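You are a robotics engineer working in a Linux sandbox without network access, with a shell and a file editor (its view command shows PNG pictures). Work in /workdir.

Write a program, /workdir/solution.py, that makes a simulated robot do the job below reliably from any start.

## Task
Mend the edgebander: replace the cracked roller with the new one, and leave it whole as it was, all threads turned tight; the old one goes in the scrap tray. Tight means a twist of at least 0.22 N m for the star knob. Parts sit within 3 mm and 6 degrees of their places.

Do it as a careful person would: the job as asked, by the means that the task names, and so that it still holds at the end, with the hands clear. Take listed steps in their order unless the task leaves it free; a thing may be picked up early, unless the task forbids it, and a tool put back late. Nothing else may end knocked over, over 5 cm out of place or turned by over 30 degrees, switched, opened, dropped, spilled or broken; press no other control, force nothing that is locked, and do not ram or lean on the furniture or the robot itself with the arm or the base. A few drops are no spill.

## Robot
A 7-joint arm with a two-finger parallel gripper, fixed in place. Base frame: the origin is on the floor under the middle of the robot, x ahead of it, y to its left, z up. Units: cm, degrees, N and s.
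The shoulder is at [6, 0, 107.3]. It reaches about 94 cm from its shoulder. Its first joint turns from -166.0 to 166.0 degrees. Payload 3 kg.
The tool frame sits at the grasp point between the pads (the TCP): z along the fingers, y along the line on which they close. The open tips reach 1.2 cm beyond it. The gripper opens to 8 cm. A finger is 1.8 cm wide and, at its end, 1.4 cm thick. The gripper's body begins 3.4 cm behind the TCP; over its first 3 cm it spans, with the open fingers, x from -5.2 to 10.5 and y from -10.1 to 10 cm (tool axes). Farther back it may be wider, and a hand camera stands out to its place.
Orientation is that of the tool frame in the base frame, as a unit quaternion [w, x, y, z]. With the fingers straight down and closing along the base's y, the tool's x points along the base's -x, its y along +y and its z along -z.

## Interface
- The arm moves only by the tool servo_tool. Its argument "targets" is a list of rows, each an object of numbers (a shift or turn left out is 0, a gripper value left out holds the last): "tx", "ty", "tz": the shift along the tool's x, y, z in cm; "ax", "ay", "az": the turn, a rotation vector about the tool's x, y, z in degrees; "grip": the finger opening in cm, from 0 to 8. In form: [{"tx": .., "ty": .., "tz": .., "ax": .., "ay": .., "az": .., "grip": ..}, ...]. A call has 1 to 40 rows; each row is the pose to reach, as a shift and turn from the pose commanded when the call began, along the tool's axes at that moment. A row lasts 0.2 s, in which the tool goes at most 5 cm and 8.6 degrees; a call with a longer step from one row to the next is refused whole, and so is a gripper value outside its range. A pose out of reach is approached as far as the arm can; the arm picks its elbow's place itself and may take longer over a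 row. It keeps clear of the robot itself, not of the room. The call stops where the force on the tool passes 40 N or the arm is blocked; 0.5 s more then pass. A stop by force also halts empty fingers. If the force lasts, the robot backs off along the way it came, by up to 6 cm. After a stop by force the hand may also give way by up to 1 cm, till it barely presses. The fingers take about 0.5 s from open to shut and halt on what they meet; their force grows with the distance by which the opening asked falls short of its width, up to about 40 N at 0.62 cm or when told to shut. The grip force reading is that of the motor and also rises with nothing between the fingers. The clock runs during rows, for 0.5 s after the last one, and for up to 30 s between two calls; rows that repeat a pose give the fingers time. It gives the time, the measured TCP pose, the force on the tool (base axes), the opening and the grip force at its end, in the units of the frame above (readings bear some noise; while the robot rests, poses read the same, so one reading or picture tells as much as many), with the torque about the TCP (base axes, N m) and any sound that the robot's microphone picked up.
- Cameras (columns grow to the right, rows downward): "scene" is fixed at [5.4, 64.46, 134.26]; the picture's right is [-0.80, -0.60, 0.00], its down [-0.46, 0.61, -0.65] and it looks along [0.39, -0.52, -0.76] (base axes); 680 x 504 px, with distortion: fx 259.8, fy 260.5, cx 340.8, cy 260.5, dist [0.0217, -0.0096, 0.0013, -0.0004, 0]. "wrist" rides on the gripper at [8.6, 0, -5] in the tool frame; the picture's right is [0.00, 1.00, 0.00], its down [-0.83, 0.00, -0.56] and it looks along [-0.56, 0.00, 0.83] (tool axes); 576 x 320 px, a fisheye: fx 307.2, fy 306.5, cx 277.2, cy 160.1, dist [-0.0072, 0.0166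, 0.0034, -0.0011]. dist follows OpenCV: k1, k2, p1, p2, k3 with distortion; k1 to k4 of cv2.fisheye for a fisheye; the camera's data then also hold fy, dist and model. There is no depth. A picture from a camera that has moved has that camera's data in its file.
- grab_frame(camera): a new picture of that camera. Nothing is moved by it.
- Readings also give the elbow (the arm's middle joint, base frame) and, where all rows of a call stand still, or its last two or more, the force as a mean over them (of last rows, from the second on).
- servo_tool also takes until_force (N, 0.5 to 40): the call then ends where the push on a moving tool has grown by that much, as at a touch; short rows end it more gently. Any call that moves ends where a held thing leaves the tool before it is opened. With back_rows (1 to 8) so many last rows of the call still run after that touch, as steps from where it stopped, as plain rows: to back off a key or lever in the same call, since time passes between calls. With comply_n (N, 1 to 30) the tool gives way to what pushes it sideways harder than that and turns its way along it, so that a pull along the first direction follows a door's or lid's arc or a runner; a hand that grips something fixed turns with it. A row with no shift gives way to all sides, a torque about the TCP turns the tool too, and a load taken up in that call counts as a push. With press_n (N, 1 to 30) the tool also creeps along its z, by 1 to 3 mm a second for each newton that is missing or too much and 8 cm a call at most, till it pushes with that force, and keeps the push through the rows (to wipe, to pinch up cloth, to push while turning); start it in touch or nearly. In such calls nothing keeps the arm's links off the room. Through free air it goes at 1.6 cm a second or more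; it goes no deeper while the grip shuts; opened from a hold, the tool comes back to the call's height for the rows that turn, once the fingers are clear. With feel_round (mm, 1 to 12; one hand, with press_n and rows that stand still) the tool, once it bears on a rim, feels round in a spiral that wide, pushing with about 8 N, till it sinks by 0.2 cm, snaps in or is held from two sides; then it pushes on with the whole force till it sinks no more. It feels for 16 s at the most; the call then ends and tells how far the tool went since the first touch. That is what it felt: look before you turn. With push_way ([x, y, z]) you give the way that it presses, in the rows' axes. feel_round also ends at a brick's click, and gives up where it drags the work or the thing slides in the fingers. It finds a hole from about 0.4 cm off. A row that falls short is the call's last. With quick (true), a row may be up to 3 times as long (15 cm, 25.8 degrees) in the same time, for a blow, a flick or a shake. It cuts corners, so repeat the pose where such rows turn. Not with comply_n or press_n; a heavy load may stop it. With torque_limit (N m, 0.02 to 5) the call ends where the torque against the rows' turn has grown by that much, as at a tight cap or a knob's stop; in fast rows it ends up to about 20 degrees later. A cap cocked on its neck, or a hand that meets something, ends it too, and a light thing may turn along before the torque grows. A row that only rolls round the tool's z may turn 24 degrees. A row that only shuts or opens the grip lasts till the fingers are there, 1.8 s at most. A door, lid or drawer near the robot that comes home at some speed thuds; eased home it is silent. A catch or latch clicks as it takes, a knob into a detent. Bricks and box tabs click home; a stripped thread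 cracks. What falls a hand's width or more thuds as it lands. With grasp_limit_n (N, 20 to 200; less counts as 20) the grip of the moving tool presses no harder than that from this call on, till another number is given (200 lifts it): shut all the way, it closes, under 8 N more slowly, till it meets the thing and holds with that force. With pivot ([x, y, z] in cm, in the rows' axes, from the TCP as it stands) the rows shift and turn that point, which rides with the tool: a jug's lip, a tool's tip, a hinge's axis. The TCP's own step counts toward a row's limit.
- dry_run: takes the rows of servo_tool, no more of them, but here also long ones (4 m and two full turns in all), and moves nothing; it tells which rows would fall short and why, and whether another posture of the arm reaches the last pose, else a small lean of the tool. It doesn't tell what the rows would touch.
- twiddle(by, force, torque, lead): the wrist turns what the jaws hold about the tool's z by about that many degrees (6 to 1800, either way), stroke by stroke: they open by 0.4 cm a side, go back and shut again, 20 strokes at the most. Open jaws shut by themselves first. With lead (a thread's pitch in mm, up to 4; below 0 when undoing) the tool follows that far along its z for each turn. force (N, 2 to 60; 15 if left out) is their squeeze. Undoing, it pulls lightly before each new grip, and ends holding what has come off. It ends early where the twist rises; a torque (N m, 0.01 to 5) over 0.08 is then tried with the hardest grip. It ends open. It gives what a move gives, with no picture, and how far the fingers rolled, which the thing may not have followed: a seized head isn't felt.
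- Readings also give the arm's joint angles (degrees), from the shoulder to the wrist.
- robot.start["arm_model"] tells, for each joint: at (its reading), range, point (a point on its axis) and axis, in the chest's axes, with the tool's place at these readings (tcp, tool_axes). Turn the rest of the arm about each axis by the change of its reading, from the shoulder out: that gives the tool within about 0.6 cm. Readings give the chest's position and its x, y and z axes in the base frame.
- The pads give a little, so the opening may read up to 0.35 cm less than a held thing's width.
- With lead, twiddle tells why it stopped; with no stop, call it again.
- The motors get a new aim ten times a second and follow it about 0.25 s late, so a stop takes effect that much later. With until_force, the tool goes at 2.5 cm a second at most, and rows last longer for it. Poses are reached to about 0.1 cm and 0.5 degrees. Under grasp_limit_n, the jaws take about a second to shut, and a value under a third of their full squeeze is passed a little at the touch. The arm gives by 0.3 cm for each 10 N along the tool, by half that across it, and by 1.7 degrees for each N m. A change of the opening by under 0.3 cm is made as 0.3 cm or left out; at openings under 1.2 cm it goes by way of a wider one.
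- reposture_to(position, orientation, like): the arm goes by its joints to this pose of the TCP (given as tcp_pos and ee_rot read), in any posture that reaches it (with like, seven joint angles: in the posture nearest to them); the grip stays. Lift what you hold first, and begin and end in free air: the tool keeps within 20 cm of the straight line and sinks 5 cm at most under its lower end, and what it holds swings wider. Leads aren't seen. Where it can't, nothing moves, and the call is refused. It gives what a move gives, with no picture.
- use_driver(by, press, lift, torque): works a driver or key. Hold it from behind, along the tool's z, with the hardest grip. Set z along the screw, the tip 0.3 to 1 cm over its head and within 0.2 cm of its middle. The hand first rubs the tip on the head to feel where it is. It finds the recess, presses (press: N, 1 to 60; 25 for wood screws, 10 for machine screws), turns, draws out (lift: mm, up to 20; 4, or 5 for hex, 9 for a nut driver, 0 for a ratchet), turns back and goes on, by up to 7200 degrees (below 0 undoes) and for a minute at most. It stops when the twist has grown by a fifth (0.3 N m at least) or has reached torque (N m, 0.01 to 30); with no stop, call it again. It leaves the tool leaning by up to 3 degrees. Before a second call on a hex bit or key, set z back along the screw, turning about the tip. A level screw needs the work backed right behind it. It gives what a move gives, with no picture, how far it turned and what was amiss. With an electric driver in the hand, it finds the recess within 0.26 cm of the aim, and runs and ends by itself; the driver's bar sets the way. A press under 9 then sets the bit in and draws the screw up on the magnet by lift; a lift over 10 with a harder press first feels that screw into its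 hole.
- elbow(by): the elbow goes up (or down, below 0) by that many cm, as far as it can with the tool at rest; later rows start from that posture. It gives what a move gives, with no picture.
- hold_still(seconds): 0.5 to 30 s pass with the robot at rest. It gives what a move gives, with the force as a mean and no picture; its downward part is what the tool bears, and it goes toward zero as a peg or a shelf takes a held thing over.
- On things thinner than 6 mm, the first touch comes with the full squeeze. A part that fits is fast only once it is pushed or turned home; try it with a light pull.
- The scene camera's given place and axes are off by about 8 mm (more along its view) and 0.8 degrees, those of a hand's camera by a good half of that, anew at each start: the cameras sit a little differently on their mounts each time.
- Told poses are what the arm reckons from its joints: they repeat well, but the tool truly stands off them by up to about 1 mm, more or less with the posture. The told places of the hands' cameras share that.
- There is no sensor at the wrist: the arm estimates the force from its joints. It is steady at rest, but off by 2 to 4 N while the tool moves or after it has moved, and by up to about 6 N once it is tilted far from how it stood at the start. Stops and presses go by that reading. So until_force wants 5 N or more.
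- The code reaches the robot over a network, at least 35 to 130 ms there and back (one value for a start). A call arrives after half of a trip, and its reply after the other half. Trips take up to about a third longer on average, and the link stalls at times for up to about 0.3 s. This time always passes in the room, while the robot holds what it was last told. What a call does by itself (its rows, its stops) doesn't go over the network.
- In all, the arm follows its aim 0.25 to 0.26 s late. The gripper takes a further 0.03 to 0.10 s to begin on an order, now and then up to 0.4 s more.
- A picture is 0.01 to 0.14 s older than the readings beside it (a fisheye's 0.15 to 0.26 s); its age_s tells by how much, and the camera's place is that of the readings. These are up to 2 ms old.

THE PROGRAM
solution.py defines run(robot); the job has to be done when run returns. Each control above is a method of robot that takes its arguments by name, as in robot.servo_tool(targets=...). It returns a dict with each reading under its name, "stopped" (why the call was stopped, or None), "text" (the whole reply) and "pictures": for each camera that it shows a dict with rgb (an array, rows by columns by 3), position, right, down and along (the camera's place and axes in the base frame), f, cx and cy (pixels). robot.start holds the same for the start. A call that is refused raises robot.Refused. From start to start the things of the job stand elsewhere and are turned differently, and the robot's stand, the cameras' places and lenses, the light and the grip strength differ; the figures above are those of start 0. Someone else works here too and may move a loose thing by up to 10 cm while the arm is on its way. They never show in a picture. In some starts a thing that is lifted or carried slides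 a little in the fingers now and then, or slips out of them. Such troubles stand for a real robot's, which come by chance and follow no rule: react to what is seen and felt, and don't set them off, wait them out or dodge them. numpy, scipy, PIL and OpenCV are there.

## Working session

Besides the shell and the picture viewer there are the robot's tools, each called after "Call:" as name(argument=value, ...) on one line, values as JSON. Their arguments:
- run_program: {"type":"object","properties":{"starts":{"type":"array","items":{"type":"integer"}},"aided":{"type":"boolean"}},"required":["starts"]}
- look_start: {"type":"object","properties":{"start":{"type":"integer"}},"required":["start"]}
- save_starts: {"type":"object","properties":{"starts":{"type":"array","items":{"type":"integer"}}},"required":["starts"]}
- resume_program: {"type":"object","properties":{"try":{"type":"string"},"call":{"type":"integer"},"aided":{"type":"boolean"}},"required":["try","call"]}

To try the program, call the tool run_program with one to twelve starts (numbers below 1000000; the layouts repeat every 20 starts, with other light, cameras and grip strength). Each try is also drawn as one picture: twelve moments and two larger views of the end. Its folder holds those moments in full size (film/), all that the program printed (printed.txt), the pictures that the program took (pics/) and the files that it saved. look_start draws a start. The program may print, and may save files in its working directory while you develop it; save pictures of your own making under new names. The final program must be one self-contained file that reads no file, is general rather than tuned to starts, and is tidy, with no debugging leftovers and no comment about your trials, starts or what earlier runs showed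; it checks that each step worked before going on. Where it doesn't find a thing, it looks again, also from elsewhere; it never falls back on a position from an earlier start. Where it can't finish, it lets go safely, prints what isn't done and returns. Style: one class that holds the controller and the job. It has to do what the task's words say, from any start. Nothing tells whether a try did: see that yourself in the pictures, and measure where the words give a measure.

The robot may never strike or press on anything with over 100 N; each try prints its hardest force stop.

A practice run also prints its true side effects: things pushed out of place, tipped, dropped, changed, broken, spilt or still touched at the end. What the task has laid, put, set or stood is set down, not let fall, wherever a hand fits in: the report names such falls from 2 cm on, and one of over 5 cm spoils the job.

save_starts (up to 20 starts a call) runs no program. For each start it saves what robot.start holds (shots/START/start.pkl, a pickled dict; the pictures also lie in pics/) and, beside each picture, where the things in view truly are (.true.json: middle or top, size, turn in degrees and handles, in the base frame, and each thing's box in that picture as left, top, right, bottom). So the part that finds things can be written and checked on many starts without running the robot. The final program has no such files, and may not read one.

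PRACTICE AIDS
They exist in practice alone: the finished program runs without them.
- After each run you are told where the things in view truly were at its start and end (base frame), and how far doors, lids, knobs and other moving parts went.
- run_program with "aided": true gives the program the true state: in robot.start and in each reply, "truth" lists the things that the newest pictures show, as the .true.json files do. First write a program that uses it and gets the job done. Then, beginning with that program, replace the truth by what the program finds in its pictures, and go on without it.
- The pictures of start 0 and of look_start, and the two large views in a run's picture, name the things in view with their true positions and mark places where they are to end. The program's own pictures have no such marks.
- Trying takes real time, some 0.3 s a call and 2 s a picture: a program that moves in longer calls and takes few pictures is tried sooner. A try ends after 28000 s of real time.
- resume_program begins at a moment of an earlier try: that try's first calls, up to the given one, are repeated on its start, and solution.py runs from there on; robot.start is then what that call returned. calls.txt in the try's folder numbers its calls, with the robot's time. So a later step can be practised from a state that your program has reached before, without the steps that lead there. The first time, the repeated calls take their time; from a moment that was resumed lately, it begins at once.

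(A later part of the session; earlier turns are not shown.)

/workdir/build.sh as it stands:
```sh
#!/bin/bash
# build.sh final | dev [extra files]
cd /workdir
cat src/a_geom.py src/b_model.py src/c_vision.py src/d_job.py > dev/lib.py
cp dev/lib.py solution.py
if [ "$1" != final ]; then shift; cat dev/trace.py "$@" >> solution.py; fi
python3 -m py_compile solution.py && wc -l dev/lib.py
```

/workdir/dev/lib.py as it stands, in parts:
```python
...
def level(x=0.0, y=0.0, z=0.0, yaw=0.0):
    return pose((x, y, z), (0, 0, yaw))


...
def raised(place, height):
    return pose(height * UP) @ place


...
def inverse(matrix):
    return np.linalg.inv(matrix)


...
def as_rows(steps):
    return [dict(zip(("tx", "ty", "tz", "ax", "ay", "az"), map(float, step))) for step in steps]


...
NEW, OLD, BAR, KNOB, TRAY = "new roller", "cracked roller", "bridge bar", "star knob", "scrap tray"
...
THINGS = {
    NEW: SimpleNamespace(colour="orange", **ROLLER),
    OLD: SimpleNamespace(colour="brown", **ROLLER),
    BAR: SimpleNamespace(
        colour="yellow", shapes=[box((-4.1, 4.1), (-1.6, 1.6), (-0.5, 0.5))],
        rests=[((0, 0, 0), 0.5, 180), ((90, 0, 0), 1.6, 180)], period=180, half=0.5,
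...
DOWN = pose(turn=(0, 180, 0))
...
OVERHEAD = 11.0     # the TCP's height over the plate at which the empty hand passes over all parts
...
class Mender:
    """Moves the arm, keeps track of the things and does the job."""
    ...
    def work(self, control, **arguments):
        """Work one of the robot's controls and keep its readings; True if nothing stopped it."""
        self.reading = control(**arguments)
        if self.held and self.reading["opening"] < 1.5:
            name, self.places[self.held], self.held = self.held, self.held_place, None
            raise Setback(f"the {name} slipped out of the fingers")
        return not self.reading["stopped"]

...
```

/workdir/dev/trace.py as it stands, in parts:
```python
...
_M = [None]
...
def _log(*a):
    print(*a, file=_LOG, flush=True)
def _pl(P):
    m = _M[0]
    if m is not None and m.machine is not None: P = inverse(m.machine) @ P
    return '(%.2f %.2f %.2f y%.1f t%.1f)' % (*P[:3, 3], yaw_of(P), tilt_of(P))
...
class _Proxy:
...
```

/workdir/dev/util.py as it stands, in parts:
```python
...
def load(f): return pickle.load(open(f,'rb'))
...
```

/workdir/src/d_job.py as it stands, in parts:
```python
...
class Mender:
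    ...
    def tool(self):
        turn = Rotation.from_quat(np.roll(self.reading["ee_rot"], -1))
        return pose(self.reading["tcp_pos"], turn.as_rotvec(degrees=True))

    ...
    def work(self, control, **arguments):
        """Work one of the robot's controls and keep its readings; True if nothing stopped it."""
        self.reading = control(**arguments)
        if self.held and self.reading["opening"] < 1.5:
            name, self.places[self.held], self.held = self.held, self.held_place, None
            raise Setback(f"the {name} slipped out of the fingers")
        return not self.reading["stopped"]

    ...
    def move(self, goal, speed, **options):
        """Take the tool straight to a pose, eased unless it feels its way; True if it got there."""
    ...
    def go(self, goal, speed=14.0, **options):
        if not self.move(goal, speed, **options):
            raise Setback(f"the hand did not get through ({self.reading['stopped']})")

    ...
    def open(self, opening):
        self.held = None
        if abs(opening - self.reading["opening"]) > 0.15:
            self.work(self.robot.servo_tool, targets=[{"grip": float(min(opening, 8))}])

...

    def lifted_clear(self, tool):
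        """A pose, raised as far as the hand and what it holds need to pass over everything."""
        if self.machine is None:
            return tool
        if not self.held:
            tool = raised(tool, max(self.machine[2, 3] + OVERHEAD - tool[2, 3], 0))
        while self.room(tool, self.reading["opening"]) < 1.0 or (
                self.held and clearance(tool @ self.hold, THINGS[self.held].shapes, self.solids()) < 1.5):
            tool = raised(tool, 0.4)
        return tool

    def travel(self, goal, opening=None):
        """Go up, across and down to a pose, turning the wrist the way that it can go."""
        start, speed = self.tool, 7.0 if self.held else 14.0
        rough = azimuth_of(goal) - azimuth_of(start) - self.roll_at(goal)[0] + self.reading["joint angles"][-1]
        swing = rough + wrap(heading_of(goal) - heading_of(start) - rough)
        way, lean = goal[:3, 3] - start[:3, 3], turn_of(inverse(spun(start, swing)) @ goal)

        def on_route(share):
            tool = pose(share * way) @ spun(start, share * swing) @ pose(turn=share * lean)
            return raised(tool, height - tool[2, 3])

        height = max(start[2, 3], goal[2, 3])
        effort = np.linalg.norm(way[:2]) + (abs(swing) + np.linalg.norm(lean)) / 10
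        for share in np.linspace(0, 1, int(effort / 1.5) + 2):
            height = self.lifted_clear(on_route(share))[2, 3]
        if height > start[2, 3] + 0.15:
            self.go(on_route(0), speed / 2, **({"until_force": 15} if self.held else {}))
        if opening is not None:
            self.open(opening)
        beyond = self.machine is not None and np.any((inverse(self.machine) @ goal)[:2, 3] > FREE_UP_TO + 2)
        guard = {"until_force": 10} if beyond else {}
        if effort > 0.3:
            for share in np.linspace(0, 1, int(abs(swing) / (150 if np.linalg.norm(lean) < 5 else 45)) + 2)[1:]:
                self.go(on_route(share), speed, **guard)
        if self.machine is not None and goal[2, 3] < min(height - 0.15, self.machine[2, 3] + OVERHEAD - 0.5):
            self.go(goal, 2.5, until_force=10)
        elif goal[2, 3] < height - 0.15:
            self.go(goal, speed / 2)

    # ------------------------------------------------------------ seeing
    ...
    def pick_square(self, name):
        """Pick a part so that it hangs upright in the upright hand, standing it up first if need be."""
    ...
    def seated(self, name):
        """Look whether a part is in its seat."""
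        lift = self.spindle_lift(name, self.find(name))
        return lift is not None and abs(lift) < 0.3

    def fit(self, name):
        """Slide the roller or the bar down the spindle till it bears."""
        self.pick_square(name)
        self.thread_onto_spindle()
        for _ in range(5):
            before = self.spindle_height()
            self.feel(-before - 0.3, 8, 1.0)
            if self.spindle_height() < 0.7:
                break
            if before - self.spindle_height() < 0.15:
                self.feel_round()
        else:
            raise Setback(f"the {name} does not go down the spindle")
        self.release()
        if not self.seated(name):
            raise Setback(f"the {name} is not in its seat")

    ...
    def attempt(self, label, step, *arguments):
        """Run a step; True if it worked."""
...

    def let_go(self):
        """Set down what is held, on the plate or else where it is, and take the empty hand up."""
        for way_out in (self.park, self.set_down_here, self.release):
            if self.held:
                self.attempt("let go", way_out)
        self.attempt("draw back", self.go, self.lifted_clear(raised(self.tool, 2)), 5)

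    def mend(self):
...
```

View /workdir/runs/021_start201/film.png

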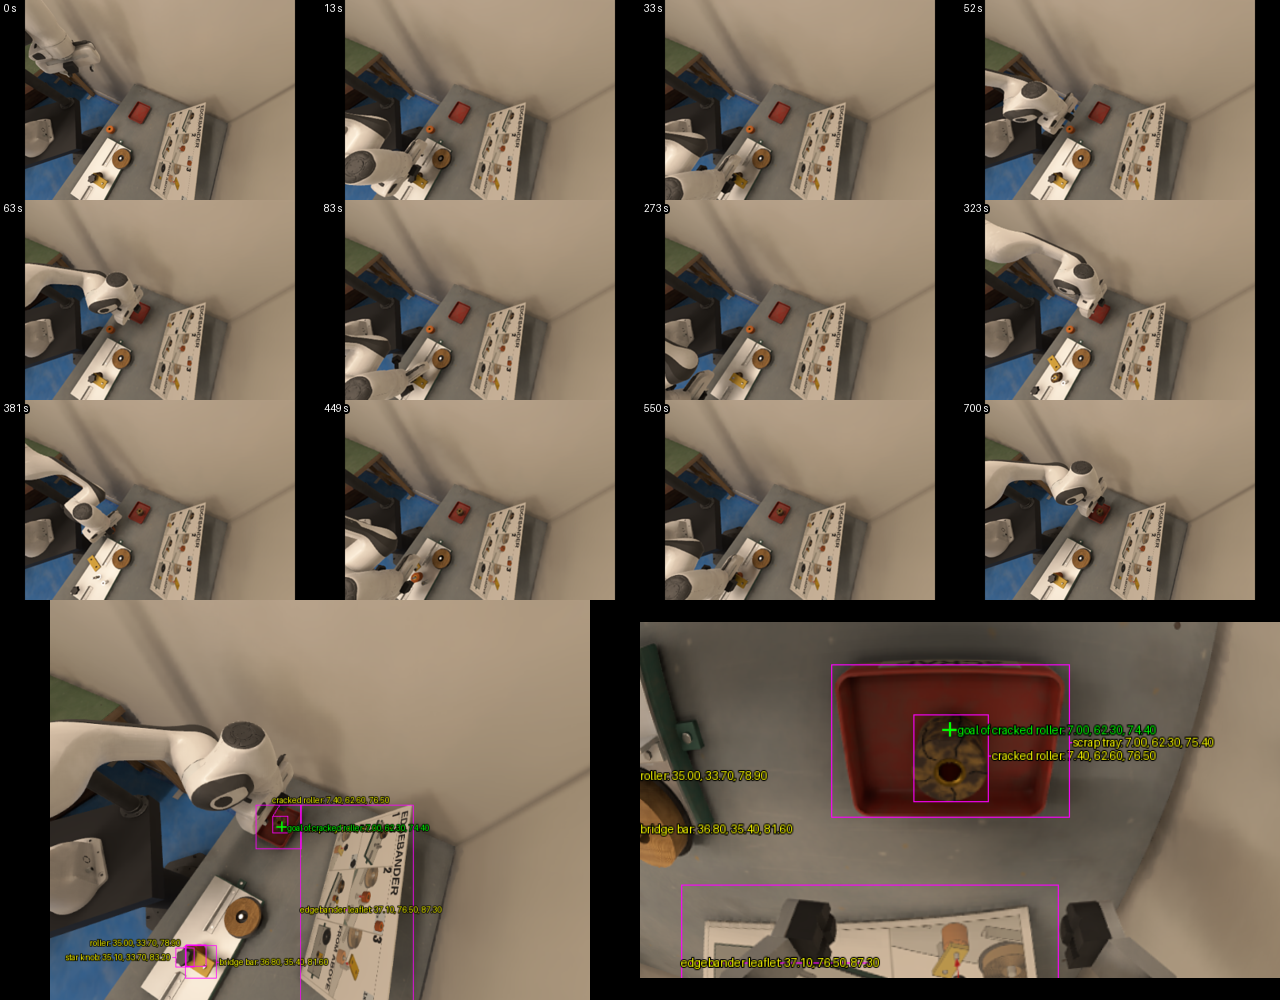

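Call:
run_program(starts=[212,213,214,215,216,217,218,219,220,221,222,223], aided=false)

```text
start 212: the program ran to its end; ended at 353 s after 125 calls; force stops 11, the hardest at 58 N; side effects: eb base is still touched; picture: runs/022_start212/film.png
truly, at the start (base frame, cm): roller middle [20.5, 55.5, 76.1], turned 50.0 degrees; bridge bar middle [51.0, 42.5, 81.6], turned -45.0 degrees; star knob middle [49.2, 40.7, 83.2], turned -45.0 degrees; cracked roller middle [49.2, 40.7, 78.9], turned -45.0 degrees; scrap top [31.6, 65.4, 74.4], turned 154.0 degrees; scrap tray middle [31.6, 65.4, 75.4], turned 154.0 degrees
truly, at the end (base frame, cm): roller middle [20.5, 55.5, 76.1], turned 50.0 degrees; bridge bar middle [41.9, 39.2, 76.9], turned -65.0 degrees; star knob middle [51.6, 29.7, 77.5], turned 165.0 degrees; cracked roller middle [49.2, 40.8, 78.9], turned -46.0 degrees; scrap top [31.6, 65.4, 74.4], turned 154.0 degrees; screw foot middle [64.9, 27.0, 75.6], turned -45.0 degrees; screw foot middle [58.9, 21.0, 75.6], turned -45.0 degrees; screw foot middle [70.9, 33.1, 75.6], turned -45.0 degrees; screw foot middle [76.9, 39.1, 75.6], turned -45.0 degrees; leg socket middle [70.8, 21.1, 75.7], turned -47.0 degrees; leg socket middle [64.8, 15.1, 75.7], turned -51.0 degrees; scrap tray middle [31.6, 65.4, 75.4], turned 154.0 degrees; leg socket middle [76.9, 27.1, 75.7], turned -43.0 degrees; leg socket middle [82.9, 33.1, 75.7], turned -39.0 degrees; edgebander leaflet middle [48.1, 81.8, 87.3], turned -58.0 degrees
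 the commanded pose is now the measured one).
Setback in the step 'put the cracked roller in the scrap tray': the hand did not get through (stopped in row 3: the force on the tool passed its limit at 58 N (the readings are from after the stop); the commanded pose is now the measured one).
Setback in the step 'draw back': the hand did not get through (stopped in row 4: the force on the tool passed its limit at 58 N (the readings are from after the stop); the commanded pose is now the measured one).
Setback in the step 'put the cracked roller in the scrap tray': the hand did not get through (stopped in row 3: the force on the tool passed its limit at 46 N (the readings are from after the stop); the commanded pose is now the measured one).
Setback in the step 'draw back': the hand did not get through (stopped in row 4: the force on the tool passed its limit at 46 N (the readings are from after the stop); the commanded pose is now the measured one).
Setback in the step 'put the cracked roller in the scrap tray': the hand did not get through (stopped in row 3: the force on the tool passed its limit at 46 N (the readings are from after the stop); the commanded pose is now the measured one).
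Setback in the step 'draw back': the hand did not get through (stopped in row 4: the force on the tool passed its limit at 56 N (the readings are from after the stop); the commanded pose is now the measured one).
Setback in the step 'put the cracked roller in the scrap tray': the hand did not get through (stopped in row 3: the force on the tool passed its limit at 46 N (the readings are from after the stop); the commanded pose is now the measured one).
Setback in the step 'draw back': the hand did not get through (stopped in row 4: the force on the tool passed its limit at 53 N (the readings are from after the stop); the commanded pose is now the measured one).
Setback in the step 'put the cracked roller in the scrap tray': the hand did not get through (stopped in row 3: the force on the tool passed its limit at 56 N (the readings are from after the stop); the commanded pose is now the measured one).
Setback in the step 'draw back': the hand did not get through (stopped in row 4: the force on the tool passed its limit at 52 N (the readings are from after the stop); the commanded pose is now the measured one).
Not done: put the cracked roller in the scrap tray; fit the new roller; fit the bridge bar; screw the star knob tight; see that the cracked roller is still in the tray.

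start 213: the program ran to its end; ended at 680 s after 220 calls; force stops 0; side effects: none; picture: runs/022_start213/film.png
truly, at the start (base frame, cm): roller middle [19.9, 46.4, 76.1], turned 120.0 degrees; bridge bar middle [47.4, 39.0, 81.6], turned -45.0 degrees; star knob middle [45.7, 37.2, 83.2], turned -45.0 degrees; cracked roller middle [45.7, 37.2, 78.9], turned -45.0 degrees; scrap top [17.7, 65.8, 74.4], turned -45.0 degrees; edgebander leaflet middle [55.2, 67.8, 87.3], turned -39.0 degrees; scrap tray middle [17.7, 65.8, 75.4], turned -45.0 degrees; screw foot middle [55.4, 17.5, 75.6], turned -45.0 degrees; screw foot middle [61.4, 23.5, 75.6], turned -45.0 degrees; screw foot middle [67.4, 29.5, 75.6], turned -45.0 degrees
truly, at the end (base frame, cm): roller middle [45.7, 37.2, 78.9], turned 121.0 degrees; bridge bar middle [47.4, 39.0, 81.6], turned -45.0 degrees; star knob middle [45.7, 37.2, 83.2], turned -107.0 degrees; cracked roller middle [18.0, 66.0, 76.5], turned -45.0 degrees; scrap top [17.7, 65.8, 74.4], turned -45.0 degrees; scrap tray middle [17.7, 65.8, 75.4], turned -45.0 degrees; edgebander leaflet middle [55.2, 67.8, 87.3], turned -39.0 degrees
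The edgebander is mended.

start 214: the program ran to its end; ended at 683 s after 224 calls; force stops 0; side effects: none; picture: runs/022_start214/film.png
truly, at the start (base frame, cm): roller middle [29.7, 42.9, 76.1], turned -10.0 degrees; bridge bar middle [47.4, 24.8, 81.6], turned -45.0 degrees; star knob middle [45.7, 23.1, 83.2], turned -45.0 degrees; cracked roller middle [45.7, 23.1, 78.9], turned -45.0 degrees; scrap top [17.7, 51.6, 74.4], turned -45.0 degrees; screw foot middle [55.4, 3.3, 75.6], turned -45.0 degrees; screw foot middle [61.4, 9.3, 75.6], turned -45.0 degrees; leg socket middle [61.3, -2.6, 75.7], turned -51.0 degrees; leg socket middle [67.3, 3.4, 75.7], turned -47.0 degrees; screw foot middle [67.4, 15.3, 75.6], turned -45.0 degrees; leg socket middle [73.3, 9.4, 75.7], turned -43.0 degrees; screw foot middle [73.4, 21.4, 75.6], turned -45.0 degrees
truly, at the end (base frame, cm): roller middle [45.7, 23.0, 78.9], turned -10.0 degrees; bridge bar middle [47.4, 24.8, 81.6], turned -45.0 degrees; star knob middle [45.7, 23.1, 83.2], turned 73.0 degrees; cracked roller middle [18.0, 52.0, 76.5], turned -45.0 degrees; scrap top [17.7, 51.6, 74.4], turned -45.0 degrees; scrap tray middle [17.7, 51.6, 75.4], turned -45.0 degrees; edgebander leaflet middle [42.1, 59.2, 87.3], turned -53.0 degrees
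The edgebander is mended.

start 215: the program ran to its end; ended at 653 s after 221 calls; force stops 0; side effects: none; picture: runs/022_start215/film.png
truly, at the start (base frame, cm): roller middle [13.6, 53.7, 76.1], turned 152.0 degrees; bridge bar middle [43.9, 42.5, 81.6], turned -45.0 degrees; star knob middle [42.1, 40.7, 83.2], turned -45.0 degrees; cracked roller middle [42.1, 40.7, 78.9], turned -45.0 degrees; scrap top [25.4, 60.8, 74.4], turned 10.0 degrees; screw foot middle [51.8, 21.0, 75.6], turned -45.0 degrees; leg socket middle [57.8, 15.1, 75.7], turned -51.0 degrees; screw foot middle [57.8, 27.0, 75.6], turned -45.0 degrees; leg socket middle [63.8, 21.1, 75.7], turned -47.0 degrees
truly, at the end (base frame, cm): roller middle [42.2, 40.7, 78.9], turned 152.0 degrees; bridge bar middle [43.9, 42.5, 81.6], turned -45.0 degrees; star knob middle [42.1, 40.7, 83.2], turned 134.0 degrees; cracked roller middle [25.5, 60.7, 76.5], turned -45.0 degrees; scrap top [25.4, 60.8, 74.4], turned 10.0 degrees; scrap tray middle [25.4, 60.8, 75.4], turned 10.0 degrees; edgebander leaflet middle [50.3, 72.0, 87.3], turned -29.0 degrees
The edgebander is mended.

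start 216: the program ran to its end; ended at 661 s after 221 calls; force stops 0; side effects: none; picture: runs/022_start216/film.png
truly, at the start (base frame, cm): roller middle [27.8, 32.5, 76.1], turned -41.0 degrees; bridge bar middle [43.9, 35.4, 81.6], turned -45.0 degrees; star knob middle [42.1, 33.7, 83.2], turned -45.0 degrees; cracked roller middle [42.1, 33.7, 78.9], turned -45.0 degrees; scrap top [16.5, 58.9, 74.4], turned 145.0 degrees; screw foot middle [51.8, 13.9, 75.6], turned -45.0 degrees; screw foot middle [57.8, 19.9, 75.6], turned -45.0 degrees; leg socket middle [57.8, 8.0, 75.7], turned -51.0 degrees; leg socket middle [63.8, 14.0, 75.7], turned -47.0 degrees; screw foot middle [63.9, 26.0, 75.6], turned -45.0 degrees; leg socket middle [69.8, 20.0, 75.7], turned -43.0 degrees; screw foot middle [69.9, 32.0, 75.6], turned -45.0 degrees; leg socket middle [75.8, 26.0, 75.7], turned -39.0 degrees
truly, at the end (base frame, cm): roller middle [42.1, 33.7, 78.9], turned -26.0 degrees; bridge bar middle [43.9, 35.4, 81.6], turned -45.0 degrees; star knob middle [42.1, 33.7, 83.2], turned 74.0 degrees; cracked roller middle [16.6, 59.1, 76.5], turned -45.0 degrees; scrap top [16.5, 58.9, 74.4], turned 145.0 degrees; scrap tray middle [16.5, 58.9, 75.4], turned 145.0 degrees; edgebander leaflet middle [48.3, 64.7, 87.3], turned -57.0 degrees
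The edgebander is mended.

start 217: the program ran to its end; ended at 697 s after 223 calls; force stops 0; side effects: none; picture: runs/022_start217/film.png
truly, at the start (base frame, cm): roller middle [16.9, 44.4, 76.1], turned -51.0 degrees; bridge bar middle [43.9, 35.4, 81.6], turned -45.0 degrees; star knob middle [42.1, 33.7, 83.2], turned -45.0 degrees; cracked roller middle [42.1, 33.7, 78.9], turned -45.0 degrees; scrap top [14.1, 62.2, 74.4], turned -45.0 degrees; scrap tray middle [14.1, 62.2, 75.4], turned -45.0 degrees; edgebander leaflet middle [49.8, 71.5, 87.3], turned -36.0 degrees
truly, at the end (base frame, cm): roller middle [42.2, 33.7, 78.9], turned -51.0 degrees; bridge bar middle [43.9, 35.4, 81.6], turned -45.0 degrees; star knob middle [42.1, 33.7, 83.2], turned 134.0 degrees; cracked roller middle [14.3, 62.6, 76.5], turned -45.0 degrees; scrap top [14.1, 62.2, 74.4], turned -45.0 degrees; scrap tray middle [14.1, 62.2, 75.4], turned -45.0 degrees; edgebander leaflet middle [49.8, 71.5, 87.3], turned -36.0 degrees
The edgebander is mended.

start 218: the program ran to its end; ended at 674 s after 232 calls; force stops 0; side effects: none; picture: runs/022_start218/film.png
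truly, at the start (base frame, cm): roller middle [39.1, 34.6, 76.1], turned -54.0 degrees; bridge bar middle [54.5, 39.0, 81.6], turned -45.0 degrees; star knob middle [52.8, 37.2, 83.2], turned -45.0 degrees; cracked roller middle [52.8, 37.2, 78.9], turned -45.0 degrees; scrap top [24.7, 65.8, 74.4], turned -45.0 degrees; scrap tray middle [24.7, 65.8, 75.4], turned -45.0 degrees; edgebander leaflet middle [60.0, 68.8, 87.3], turned -54.0 degrees
truly, at the end (base frame, cm): roller middle [52.7, 37.2, 78.9], turned -39.0 degrees; bridge bar middle [54.5, 38.9, 81.6], turned -44.0 degrees; star knob middle [52.7, 37.2, 83.2], turned 42.0 degrees; cracked roller middle [25.1, 66.1, 76.5], turned -45.0 degrees; scrap top [24.8, 65.8, 74.4], turned -45.0 degrees; scrap tray middle [24.8, 65.8, 75.4], turned -45.0 degrees; edgebander leaflet middle [60.0, 68.8, 87.3], turned -54.0 degrees
The edgebander is mended.

start 219: the program ran to its end; ended at 661 s after 224 calls; force stops 0; side effects: none; picture: runs/022_start219/film.png
truly, at the start (base frame, cm): roller middle [16.3, 44.8, 76.1], turned -88.0 degrees; bridge bar middle [40.4, 39.0, 81.6], turned -45.0 degrees; star knob middle [38.6, 37.2, 83.2], turned -45.0 degrees; cracked roller middle [38.6, 37.2, 78.9], turned -45.0 degrees; scrap top [20.9, 58.3, 74.4], turned -172.0 degrees; scrap tray middle [20.9, 58.3, 75.4], turned -172.0 degrees
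truly, at the end (base frame, cm): roller middle [38.6, 37.2, 78.9], turned -88.0 degrees; bridge bar middle [40.4, 38.9, 81.6], turned -45.0 degrees; star knob middle [38.6, 37.2, 83.2], turned 74.0 degrees; cracked roller middle [20.9, 58.1, 76.5], turned -45.0 degrees; scrap top [20.9, 58.3, 74.4], turned -172.0 degrees; scrap tray middle [20.9, 58.3, 75.4], turned -172.0 degrees; edgebander leaflet middle [44.7, 69.3, 87.3], turned -37.0 degrees
The edgebander is mended.

start 220: the program ran to its end; ended at 696 s after 243 calls; force stops 0; side effects: none; picture: runs/022_start220/film.png
truly, at the start (base frame, cm): roller middle [14.7, 56.3, 76.1], turned -36.0 degrees; bridge bar middle [40.4, 46.0, 81.6], turned -45.0 degrees; star knob middle [38.6, 44.3, 83.2], turned -45.0 degrees; cracked roller middle [38.6, 44.3, 78.9], turned -45.0 degrees; scrap top [21.0, 65.1, 74.4], turned 125.0 degrees; scrap tray middle [21.0, 65.1, 75.4], turned 125.0 degrees
truly, at the end (base frame, cm): roller middle [38.6, 44.3, 78.9], turned -35.0 degrees; bridge bar middle [40.4, 46.0, 81.6], turned -45.0 degrees; star knob middle [38.6, 44.3, 83.2], turned 132.0 degrees; cracked roller middle [21.1, 65.2, 76.5], turned -45.0 degrees; scrap top [21.0, 65.1, 74.4], turned 125.0 degrees; scrap tray middle [21.0, 65.1, 75.4], turned 125.0 degrees; edgebander leaflet middle [48.4, 73.8, 87.3], turned -27.0 degrees
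Setback in the step 'fit the new roller': the new roller is no longer where it was.
The edgebander is mended.

start 221: the program ran to its end; ended at 696 s after 224 calls; force stops 0; side effects: none; picture: runs/022_start221/film.png
truly, at the start (base frame, cm): roller middle [12.5, 42.8, 76.1], turned -105.0 degrees; bridge bar middle [36.8, 35.4, 81.6], turned -45.0 degrees; star knob middle [35.1, 33.7, 83.2], turned -45.0 degrees; cracked roller middle [35.1, 33.7, 78.9], turned -45.0 degrees; scrap top [7.1, 62.2, 74.4], turned -45.0 degrees; screw foot middle [50.8, 19.9, 75.6], turned -45.0 degrees; screw foot middle [44.8, 13.9, 75.6], turned -45.0 degrees; screw foot middle [56.8, 26.0, 75.6], turned -45.0 degrees; screw foot middle [62.8, 32.0, 75.6], turned -45.0 degrees; leg socket middle [56.7, 14.0, 75.7], turned -47.0 degrees; leg socket middle [50.7, 8.0, 75.7], turned -51.0 degrees; leg socket middle [62.7, 20.0, 75.7], turned -43.0 degrees; leg socket middle [68.7, 26.0, 75.7], turned -39.0 degrees
truly, at the end (base frame, cm): roller middle [35.0, 33.6, 78.9], turned -90.0 degrees; bridge bar middle [36.8, 35.4, 81.6], turned -45.0 degrees; star knob middle [35.1, 33.7, 83.2], turned -46.0 degrees; cracked roller middle [7.4, 62.5, 76.5], turned -45.0 degrees; scrap top [7.1, 62.2, 74.4], turned -45.0 degrees; scrap tray middle [7.1, 62.2, 75.4], turned -45.0 degrees; edgebander leaflet middle [37.1, 76.5, 87.3], turned -35.0 degrees
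The edgebander is mended.

start 222: the program ran to its end; ended at 662 s after 219 calls; force stops 0; side effects: none; picture: runs/022_start222/film.png
truly, at the start (base frame, cm): roller middle [26.0, 51.9, 76.1], turned 153.0 degrees; bridge bar middle [47.4, 39.0, 81.6], turned -45.0 degrees; star knob middle [45.7, 37.2, 83.2], turned -45.0 degrees; cracked roller middle [45.7, 37.2, 78.9], turned -45.0 degrees; scrap top [17.7, 65.8, 74.4], turned -45.0 degrees; scrap tray middle [17.7, 65.8, 75.4], turned -45.0 degrees
truly, at the end (base frame, cm): roller middle [45.7, 37.2, 78.9], turned 152.0 degrees; bridge bar middle [47.4, 38.9, 81.6], turned -45.0 degrees; star knob middle [45.7, 37.2, 83.2], turned 133.0 degrees; cracked roller middle [17.9, 66.1, 76.5], turned -45.0 degrees; scrap top [17.7, 65.8, 74.4], turned -45.0 degrees; scrap tray middle [17.7, 65.8, 75.4], turned -45.0 degrees; edgebander leaflet middle [59.2, 61.2, 87.3], turned -56.0 degrees
The edgebander is mended.

start 223: the program ran to its end; ended at 704 s after 257 calls; force stops 0; side effects: none; picture: runs/022_start223/film.png
truly, at the start (base frame, cm): roller middle [14.6, 43.4, 76.1], turned -104.0 degrees; bridge bar middle [40.4, 39.0, 81.6], turned -45.0 degrees; star knob middle [38.6, 37.2, 83.2], turned -45.0 degrees; cracked roller middle [38.6, 37.2, 78.9], turned -45.0 degrees; scrap top [12.7, 56.7, 74.4], turned -124.0 degrees; scrap tray middle [12.7, 56.7, 75.4], turned -124.0 degrees
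truly, at the end (base frame, cm): roller middle [38.6, 37.2, 78.9], turned -103.0 degrees; bridge bar middle [40.4, 39.0, 81.6], turned -45.0 degrees; star knob middle [38.6, 37.2, 83.2], turned 107.0 degrees; cracked roller middle [12.8, 56.8, 76.5], turned -45.0 degrees; scrap top [12.7, 56.7, 74.4], turned -124.0 degrees; scrap tray middle [12.7, 56.7, 75.4], turned -124.0 degrees; edgebander leaflet middle [46.2, 68.6, 87.3], turned -43.0 degrees
Setback in the step 'screw the star knob tight': the star knob is no longer where it was.
The edgebander is mended.
```

View /workdir/runs/022_start212/film.png

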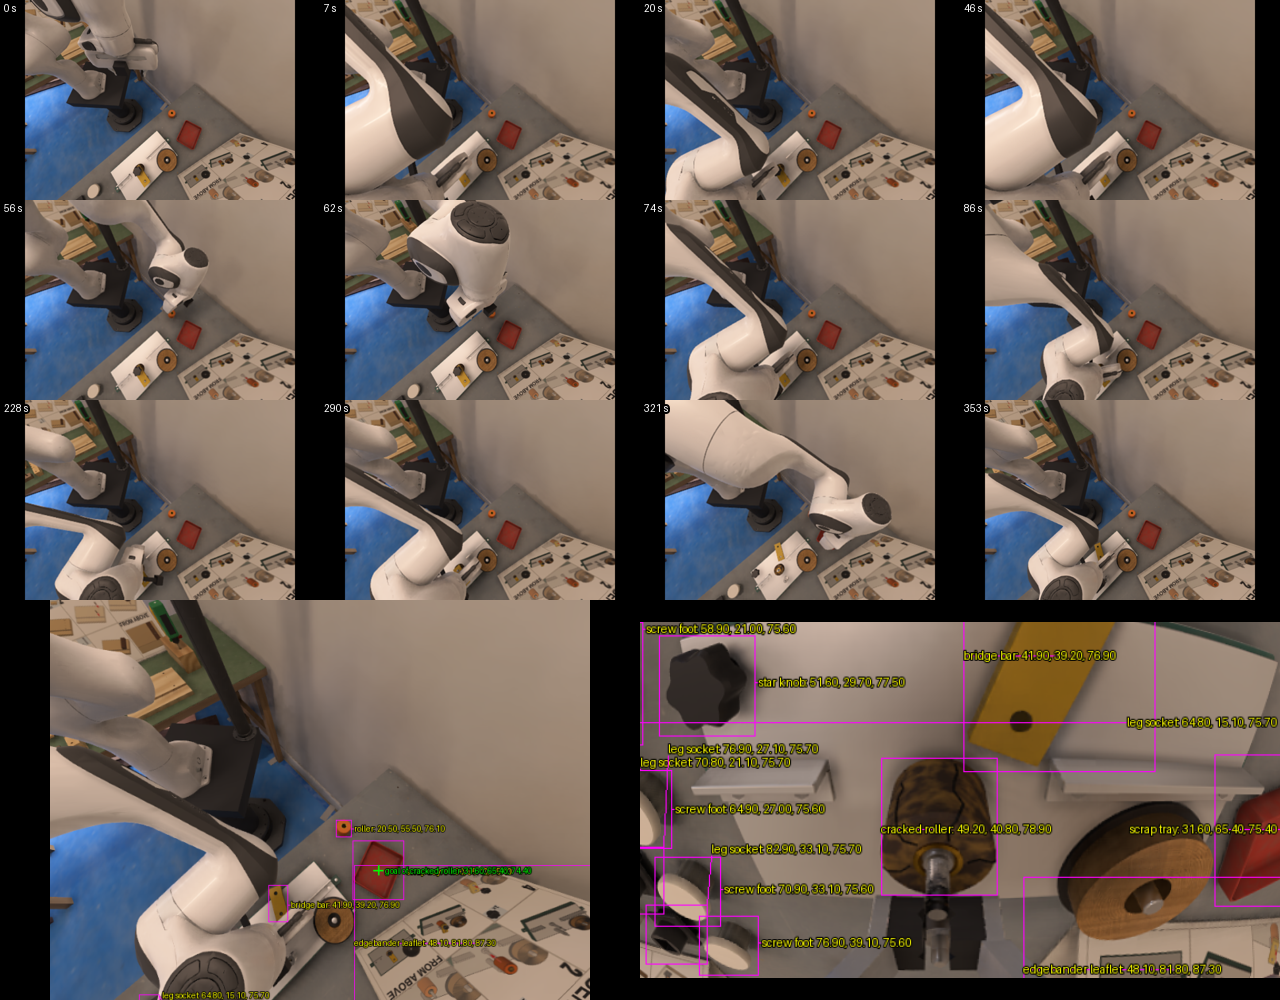

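```bash
cd /workdir && head -4 runs/022_start212/printed.txt; sed -n '70,125p' runs/022_start212/calls.txt | tr '\n' ';'; echo; ls runs/022_start212/pics | grep png | tr '\n' ' '
```

```text
Setback in the step 'put the cracked roller in the scrap tray': the cracked roller slipped out of the fingers.
Setback in the step 'draw back': the hand did not get through (stopped in row 4: the force on the tool passed its limit at 46 N (the readings are from after the stop); the commanded pose is now the measured one).
Setback in the step 'put the cracked roller in the scrap tray': the hand did not get through (stopped in row 3: the force on the tool passed its limit at 58 N (the readings are from after the stop); the commanded pose is now the measured one).
Setback in the step 'draw back': the hand did not get through (stopped in row 4: the force on the tool passed its limit at 58 N (the readings are from after the stop); the commanded pose is now the measured one).
70 282.4 s servo_tool;71 283.8 s servo_tool;72 285.6 s servo_tool;73 286.5 s servo_tool;74 286.6 s grab_frame;75 287.9 s servo_tool;76 289.7 s servo_tool;77 289.7 s grab_frame;78 289.9 s dry_run;79 290.9 s servo_tool;80 292.1 s servo_tool;81 292.1 s grab_frame;82 294.4 s servo_tool;83 294.5 s grab_frame;84 297.2 s servo_tool;85 299.1 s servo_tool;86 301.3 s servo_tool;87 301.5 s dry_run;88 302.8 s servo_tool;89 304.9 s servo_tool;90 308.7 s servo_tool;91 311.8 s servo_tool;92 312.6 s servo_tool;93 313.9 s servo_tool;94 315.7 s servo_tool;95 316.7 s servo_tool;96 318.2 s servo_tool;97 318.3 s grab_frame;98 321.5 s servo_tool;99 321.5 s grab_frame;100 324.8 s servo_tool;101 324.9 s grab_frame;102 325.1 s grab_frame;103 325.3 s dry_run;104 326.3 s servo_tool;105 327.8 s servo_tool;106 327.9 s grab_frame;107 330.0 s servo_tool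;108 330.0 s grab_frame;109 332.7 s servo_tool;110 333.7 s servo_tool;111 334.6 s servo_tool;112 335.6 s servo_tool;113 337.3 s servo_tool;114 339.7 s servo_tool;115 340.9 s servo_tool;116 342.1 s servo_tool;117 343.3 s servo_tool;118 344.6 s servo_tool;119 345.8 s servo_tool;120 347.0 s servo_tool;121 348.2 s servo_tool;122 349.4 s servo_tool;123 350.6 s servo_tool;124 351.8 s servo_tool;125 353.0 s servo_tool;
000_scene.png 000_wrist.png 001_scene.png 004_wrist.png 008_wrist.png 011_wrist.png 014_wrist.png 017_wrist.png 019_wrist.png 023_wrist.png 033_wrist.png 034_scene.png 037_wrist.png 040_wrist.png 044_wrist.png 045_scene.png 048_wrist.png 051_wrist.png 055_wrist.png 060_wrist.png 063_wrist.png 090_wrist.png 094_wrist.png 098_wrist.png 100_wrist.png 115_wrist.png 118_wrist.png 120_wrist.png 121_wrist.png 125_wrist.png 127_wrist.png 
```

```bash
cd /workdir && python3 - <<'EOF'
def sub(path, pairs):
    s = open(path).read()
    for a, b in pairs:
        assert s.count(a) == 1, (path, a, s.count(a))
        s = s.replace(a, b)
    open(path, "w").write(s)
sub("src/d_job.py", [
("""            name, self.places[self.held], self.held = self.held, self.held_place, None
            raise Setback""", """            name, self.places[self.held] = self.held, self.held_place
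            self.open(THINGS[name].width)   # the jaws may have closed on the spindle instead
            raise Setback"""),
("""        if height > start[2, 3] + 0.15:
            self.go(on_route(0), speed / 2, **({"until_force": 15} if self.held else {}))
""", """        if height > start[2, 3] + 0.15:
            self.go(on_route(0), speed / 2, **({"until_force": 15} if self.held or self.among_parts(start) else {}))
"""),
("""        if self.machine is not None and goal[2, 3] < min(height - 0.15, self.machine[2, 3] + OVERHEAD - 0.5):
            self.go(goal, 2.5, until_force=10)
        elif goal[2, 3] < height - 0.15:
            self.go(goal, speed / 2)
""", """        if goal[2, 3] < height - 0.15:
            self.go(goal, speed / 2, **({"until_force": 10} if self.among_parts(goal) else {}))
"""),
("""    def lifted_clear(self, tool):
""", """    def among_parts(self, tool):
        return self.machine is not None and tool[2, 3] < self.machine[2, 3] + OVERHEAD - 0.5

    def lifted_clear(self, tool):
"""),
("""        self.attempt("draw back", self.go, self.lifted_clear(raised(self.tool, 2)), 5)
""", """        self.attempt("draw back", self.draw_back)
"""),
("""    def let_go(self):
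""", """    def draw_back(self):
        \"\"\"Take the empty hand up, with the jaws wider if they catch on something.\"\"\"
        clear = self.lifted_clear(raised(self.tool, 2))
        if not self.move(clear, 2.5, until_force=15):
            self.open(self.reading["opening"] + 1.5)
            self.go(clear, 2.5, until_force=15)

    def let_go(self):
"""),
("""        \"\"\"Slide the roller or the bar down the spindle till it bears.\"\"\"
        self.pick_square(name)
""", """        \"\"\"Slide the roller or the bar down the spindle till it bears, unless it is seen to be there.\"\"\"
        if self.seated(name):
            return
        self.pick_square(name)
"""),
])
EOF
sed -n '/def move/,/def go/p' src/d_job.py; cat dev/inject2.py | head -80; grep -h "slip\|leaves\|left the" runs/01*/log.txt | cut -c1-260 | head
```

```text
    def move(self, goal, speed, **options):
        """Take the tool straight to a pose, eased unless it feels its way; True if it got there."""
        shift = inverse(self.tool) @ goal
        way, turn = shift[:3, 3], turn_of(shift)
        count = int(min(max(np.linalg.norm(way) / speed, np.linalg.norm(turn) / 26) / 0.2 + 1, 39))
        shares = np.append(np.arange(1, count + 1) / count, 1)
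        if "until_force" not in options:
            shares = shares ** 2 * (3 - 2 * shares)
        return self.rows(np.outer(shares, [*way, *turn]), **options)

    def go(self, goal, speed=14.0, **options):


# ================= development only: staged awkward places =================
_PLAN = {}
_CASES = {
    0: [(KNOB, (-5, -7), 0, 180, 50, 0.0), (NEW, (14.5, 30), BENCH_Z, 0, 0, 0.0)],
    1: [(BAR, (11.4, 0), BENCH_Z, 90, 0, 1.0), (KNOB, (-4.1, 10), 0, 15, 0, 0)],
    2: [(OLD, (-6, 10), 0, 90, 50, 0.6), (KNOB, (-4.2, 2), 0, 0, 20, 0)],
    3: [(NEW, (-14, 25), BENCH_Z, 45, 50, 0.6), (BAR, (-6.3, -3), 0, 70, 0, 0)],
}
_pick0 = Mender.pick
def _pick(self, name):
    _pick0(self, name)
    if 'todo' not in _PLAN:
        import os
        _PLAN['todo'] = list(_CASES[_WHICH(self)])
        _log('INJECT plan', _PLAN['todo'], os.getcwd())
    for case in _PLAN['todo']:
        if case[0] == name:
            _PLAN['todo'].remove(case)
            _, (u, v), floor, yaw, pitch, drop = case
            turned = level(yaw=yaw_of(self.machine) + yaw) @ pitched(pitch) @ DOWN @ self.hold
            turned[:3, 3] = 0
            foot = -carry(turned, rim_points(THINGS[name].shapes))[:, 2].min()
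            tool = pose(carry(self.machine, (u, v, floor + foot + drop + 0.15))) @ turned @ inverse(self.hold)
            while self.room(tool, self.reading['opening'] + 1) < 0.25: tool = raised(tool, 0.2)
            try: self.travel(tool)
            except Setback as e: _log('INJECT travel', e)
            _log('INJECT drop of', name, _pl(self.held_place))
            self.places[name] = self.held_place
            self.open(self.reading['opening'] + 1)
            raise Setback('staged drop')
Mender.pick = _pick
_XY = {(38.6, 44.3): 0, (35.1, 33.7): 1, (45.7, 37.2): 2, (38.6, 37.2): 3, (33.7, -42.1): 4, (45.7, 44.3): 5}
def _WHICH(m):
    return _XY[min(_XY, key=lambda k: np.hypot(*(m.machine[:2, 3] - k)))]
      #109 servo t343  (-0.07 -0.07 9.13 y-0.0 t0.1) o0.00 F[0.1, -0.1, -0.2] Tz-0.17 q7 14 STOP stopped in row 10: the held thing left the tool; the commanded pose is now the measured one 
SETBACK in pick : the cracked roller slipped out of the fingers
      #190 servo t461  (-6.40 11.97 6.42 y20.0 t0.3) o0.00 F[-3.1, 2.6, -1.2] Tz0.18 q7 12 STOP stopped in row 4: the held thing left the tool; the commanded pose is now the measured one 
SETBACK in lower_onto_spindle : the star knob slipped out of the fingers
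INJECT slip of star knob row 1 of 24
SETBACK in set_down : the star knob slipped out of the fingers
INJECT slip of star knob row 1 of 7
SETBACK in thread_onto_spindle : the star knob slipped out of the fingers
INJECT slip of bridge bar row 2 of 6
SETBACK in set_down : the bridge bar slipped out of the fingers
```

```bash
cd /workdir && python3 - <<'EOF'
p="src/d_job.py"; s=open(p).read()
a="""        if self.held and self.reading["opening"] < 1.5:
"""
b="""        if self.held and (self.reading["opening"] < 1.5 or "left the tool" in (self.reading["stopped"] or "")):
"""
assert s.count(a)==1
open(p,"w").write(s.replace(a,b))
EOF
cat dev/inject.py; cat dev/trouble.sh dev/brief.sh; grep -H "left the tool" runs/*/log.txt | cut -c1-130; ./build.sh dev
```

```text
# ================= development only: staged mishaps =================
import os as _os
_rng = np.random.default_rng(int(_os.environ.get('SEED', 0)) + int(_time.time() * 1000) % 100000)
def _stage(m):
    seed = int(m.robot.start['pictures']['scene']['rgb'].astype(np.int64).sum())
    return np.random.default_rng(seed)
_PLAN = {}
_rows0 = Mender.rows
def _rows(self, steps, **options):
    if not _PLAN:
        rng = _stage(self)
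        _PLAN.update(rng=rng, todo={(str(n), str(ph)) for n, ph in _CHOOSE(rng)})
        _log('INJECT plan', _PLAN['todo'])
    steps = np.asarray(steps, float)
    phase = 'on' if self.held == NEW or _PLAN.get('late') else 'off'
    if self.held == NEW: _PLAN['late'] = True
    if self.held and not options and np.linalg.norm(steps[-1, :2]) > 4 and (self.held, phase) in _PLAN['todo']:
        _PLAN['todo'].discard((self.held, phase))
        k = int(_PLAN['rng'].integers(0, max(len(steps) - 3, 1)))
        rows = [dict(zip(("tx", "ty", "tz", "ax", "ay", "az"), map(float, step))) for step in steps]
        rows[k]['grip'] = self.reading['opening'] + 0.7
        rows[min(k + 3, len(rows) - 1)]['grip'] = 0
        _log('INJECT slip of', self.held, 'row', k, 'of', len(rows))
        self.reading = self.robot.servo_tool(targets=rows[:k + 5])
        return self.work(self.robot.servo_tool, targets=[{'grip': 0}])
    return _rows0(self, steps, **options)
Mender.rows = _rows
def _CHOOSE(rng):
    all_ = [(KNOB, 'off'), (BAR, 'off'), (OLD, 'off'), (NEW, 'on'), (BAR, 'on'), (KNOB, 'on')]
    return [all_[i] for i in rng.choice(6, 2, replace=False)]
#!/bin/bash
# trouble.sh RUNNO : setbacks, and what was seen after them
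for d in /workdir/runs/$1_start*; do echo "== $(basename $d)"; grep -E "INJECT|SETBACK|draw_clear|dry |REFUSED|passed its limit|left the tool|blocked|fell short|recognise|feel_round|TRUE .* t([1-9][0-9]|[4-9])|plan_grasp.* t([1-9][0-9]|[4-9])|^set_down.* t([1-9][0-9]|[4-9])" $d/log.txt | sed 's/^ *//' | awk 'NR>2 || /INJECT|SETB/' | cut -c1-${2:-140} | uniq; done
#!/bin/bash
# brief.sh run : the notable lines of a log
f=/workdir/runs/$1/log.txt
cut -c1-${2:-190} $f | grep -E "INJECT|SETBACK|REFUSED|passed its limit|left the tool|TRUE-HELD|measure_hold|set_machine.*mount \[[^0]|twidd|feel_round|cpu|blocked|fell short|recognise.*NO" | sed 's/stopped in row/row/; s/the force on the tool//; s/changed by as much.*/changed/; s/{.by.: //; s/, .lead.[^}]*}//; s/^ *//'
runs/010_start3/log.txt:      #109 servo t343  (-0.07 -0.07 9.13 y-0.0 t0.1) o0.00 F[0.1, -0.1, -0.2] Tz-0.17 q7 14 STOP stopped i
runs/010_start6/log.txt:      #190 servo t461  (-6.40 11.97 6.42 y20.0 t0.3) o0.00 F[-3.1, 2.6, -1.2] Tz0.18 q7 12 STOP stopped in
runs/017_start104/log.txt:      #148 servo t398  (4.36 23.14 8.14 y-0.1 t0.1) o0.00 F[0.8, 0.7, 1.8] Tz-0.03 q7 27 STOP stopped in
runs/017_start110/log.txt:      #147 servo t401  (12.43 20.93 11.36 y-0.2 t0.2) o0.00 F[0.1, 1.5, -1.2] Tz0.02 q7 26 STOP stopped 
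runs/017_start111/log.txt:      #91 servo t309 {'until_force': 15} (2.55 -0.05 9.12 y0.2 t0.0) o0.00 F[-0.2, 0.2, -0.4] Tz0.05 q7 
runs/018_start123/log.txt:      #308 servo t623  (-6.31 4.00 9.49 y-19.6 t0.5) o0.00 F[-0.4, -0.4, -1.9] Tz-0.03 q7 -4 STOP stoppe
runs/018_start123/log.txt:      #338 servo t658  (-6.18 2.46 6.80 y-18.6 t0.1) o0.00 F[0.3, -0.5, -0.4] Tz0.06 q7 -8 STOP stopped 
1157 dev/lib.py
```

Call:
run_program(starts=[212], aided=true)

```text
start 212: the program ran to its end; ended at 661 s after 221 calls; force stops 0; side effects: none; picture: runs/023_start212/film.png
truly, at the start (base frame, cm): roller middle [20.5, 55.5, 76.1], turned 50.0 degrees; bridge bar middle [51.0, 42.5, 81.6], turned -45.0 degrees; star knob middle [49.2, 40.7, 83.2], turned -45.0 degrees; cracked roller middle [49.2, 40.7, 78.9], turned -45.0 degrees; scrap top [31.6, 65.4, 74.4], turned 154.0 degrees; scrap tray middle [31.6, 65.4, 75.4], turned 154.0 degrees
truly, at the end (base frame, cm): roller middle [49.2, 40.7, 78.9], turned 50.0 degrees; bridge bar middle [51.0, 42.5, 81.6], turned -45.0 degrees; star knob middle [49.2, 40.7, 83.2], turned 132.0 degrees; cracked roller middle [31.6, 65.7, 76.5], turned -45.0 degrees; scrap top [31.6, 65.4, 74.4], turned 154.0 degrees; scrap tray middle [31.6, 65.4, 75.4], turned 154.0 degrees; edgebander leaflet middle [48.1, 81.8, 87.3], turned -58.0 degrees
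The edgebander is mended.
```

```bash
cd /workdir && python3 - <<'EOF'
import sys,glob,pickle
sys.path.insert(0,'dev')
from util import *
fs=sorted(glob.glob('runs/023_start212/p*.pkl'))
for f in fs:
    d=load(f)
    if d['machine'] is not None and BAR in d['places'] and d['places'][BAR][2,3]<78 and OLD in d['places'] and d['held'] is None: last=d; break
places={k:v.tolist() for k,v in last['places'].items() if k!=OLD}
src=open('dev/lib.py').read()+open('dev/trace.py').read()+f'''
def run(robot):
    m = Mender(_Proxy(robot)); _M[0] = m
    m.machine = np.array({last['machine'].tolist()}); m.mount = np.array({last['mount'].tolist()})
    m.places = {{k: np.array(v) for k, v in {places}.items()}}
    print(robot.start['stopped'], robot.start['opening'], robot.start['tcp_pos'])
    m.held, m.hold = OLD, level(z=1.45) @ DOWN
    m.attempt('slip', lambda: m.work(lambda: robot.start))
    m.let_go()
    for step in [(m.scrap_old_roller,), (m.fit, NEW)]:
        print(m.attempt('x', *step))
'''
open('solution.py','w').write(src)
EOF
python3 -m py_compile solution.py
```

```text
(no output)
```

Call:
resume_program(try="022_start212", call=114, aided=true)

```text
start 212: the program ran to its end; ended at 449 s after 69 calls; force stops 0; side effects: none; picture: runs/024_start212/film.png
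truly, at the start (base frame, cm): roller middle [20.5, 55.5, 76.1], turned 50.0 degrees; bridge bar middle [51.0, 42.5, 81.6], turned -45.0 degrees; star knob middle [49.2, 40.7, 83.2], turned -45.0 degrees; cracked roller middle [49.2, 40.7, 78.9], turned -45.0 degrees; scrap top [31.6, 65.4, 74.4], turned 154.0 degrees; scrap tray middle [31.6, 65.4, 75.4], turned 154.0 degrees
truly, at the end (base frame, cm): roller middle [49.2, 40.7, 78.9], turned 50.0 degrees; bridge bar middle [41.9, 39.2, 76.9], turned -65.0 degrees; star knob middle [51.6, 29.7, 77.5], turned 165.0 degrees; cracked roller middle [31.7, 65.6, 76.5], turned -45.0 degrees; scrap top [31.6, 65.5, 74.4], turned 154.0 degrees; screw foot middle [64.9, 27.0, 75.6], turned -45.0 degrees; screw foot middle [58.9, 21.0, 75.6], turned -45.0 degrees; screw foot middle [70.9, 33.1, 75.6], turned -45.0 degrees; screw foot middle [76.9, 39.1, 75.6], turned -45.0 degrees; leg socket middle [70.8, 21.1, 75.7], turned -47.0 degrees; leg socket middle [64.8, 15.1, 75.7], turned -51.0 degrees; scrap tray middle [31.6, 65.5, 75.4], turned 154.0 degrees; leg socket middle [76.9, 27.1, 75.7], turned -43.0 degrees; leg socket middle [82.9, 33.1, 75.7], turned -39.0 degrees; edgebander leaflet middle [48.1, 81.8, 87.3], turned -58.0 degrees
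stopped in row 8: the held thing left the tool; the commanded pose is now the measured one 0.74 [49.27, 40.79, 83.93]
Setback in the step 'slip': the cracked roller slipped out of the fingers.
True
True
```

```bash
cd /workdir && cat > dev/inject3.py <<'EOF'


# ================= development only: staged slips in vertical moves =================
_PLAN = {}
_rows0 = Mender.rows
def _rows(self, steps, **options):
    if not _PLAN:
        rng = np.random.default_rng(int(self.robot.start['pictures']['scene']['rgb'].astype(np.int64).sum()))
        kinds = [(KNOB, 'off', 'spindle'), (BAR, 'off', 'spindle'), (OLD, 'off', 'spindle'), (NEW, 'on', 'spindle'), (BAR, 'on', 'spindle'), (KNOB, 'on', 'spindle'),
                 (KNOB, 'off', 'away'), (BAR, 'off', 'away'), (OLD, 'off', 'away'), (NEW, 'on', 'away'), (BAR, 'on', 'away'), (KNOB, 'on', 'away')]
        _PLAN.update(rng=rng, todo={kinds[i]: int(rng.integers(0, 3 if kinds[i][1:] == ('on', 'spindle') else 2)) for i in rng.choice(12, 3, replace=False)})
        _log('INJECT plan', _PLAN['todo'])
    steps = np.asarray(steps, float)
    if self.held == NEW: _PLAN['late'] = True
    if self.held and len(steps) > 2 and np.linalg.norm(steps[-1, :2]) < 0.5 and abs(steps[-1, 2]) > 0.6 and 'press_n' not in options:
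        near = np.linalg.norm((inverse(self.machine) @ self.tool)[:2, 3]) < 3.2
        key = (self.held, 'on' if _PLAN.get('late') else 'off', 'spindle' if near else 'away')
        if key in _PLAN['todo']:
            _PLAN['todo'][key] -= 1
            if _PLAN['todo'][key] < 0:
                del _PLAN['todo'][key]
                k = int(_PLAN['rng'].integers(1, max(int(len(steps) * (1 if steps[-1, 2] < 0 else 0.55)), 2)))
                self.reading = self.robot.servo_tool(targets=as_rows(steps[:k]), **options)
                _log('INJECT slip of', key, 'row', k, 'of', len(steps), _pl(self.held_place))
                self.reading = self.robot.servo_tool(targets=[{'grip': self.reading['opening'] + 0.6}])
                self.work(self.robot.servo_tool, targets=[{'grip': 0}])
                _log('INJECT still held')
                return _rows0(self, steps[k:] - steps[k - 1], **options)
    return _rows0(self, steps, **options)
Mender.rows = _rows
EOF
./build.sh dev dev/inject3.py
```

```text
1157 dev/lib.py
```

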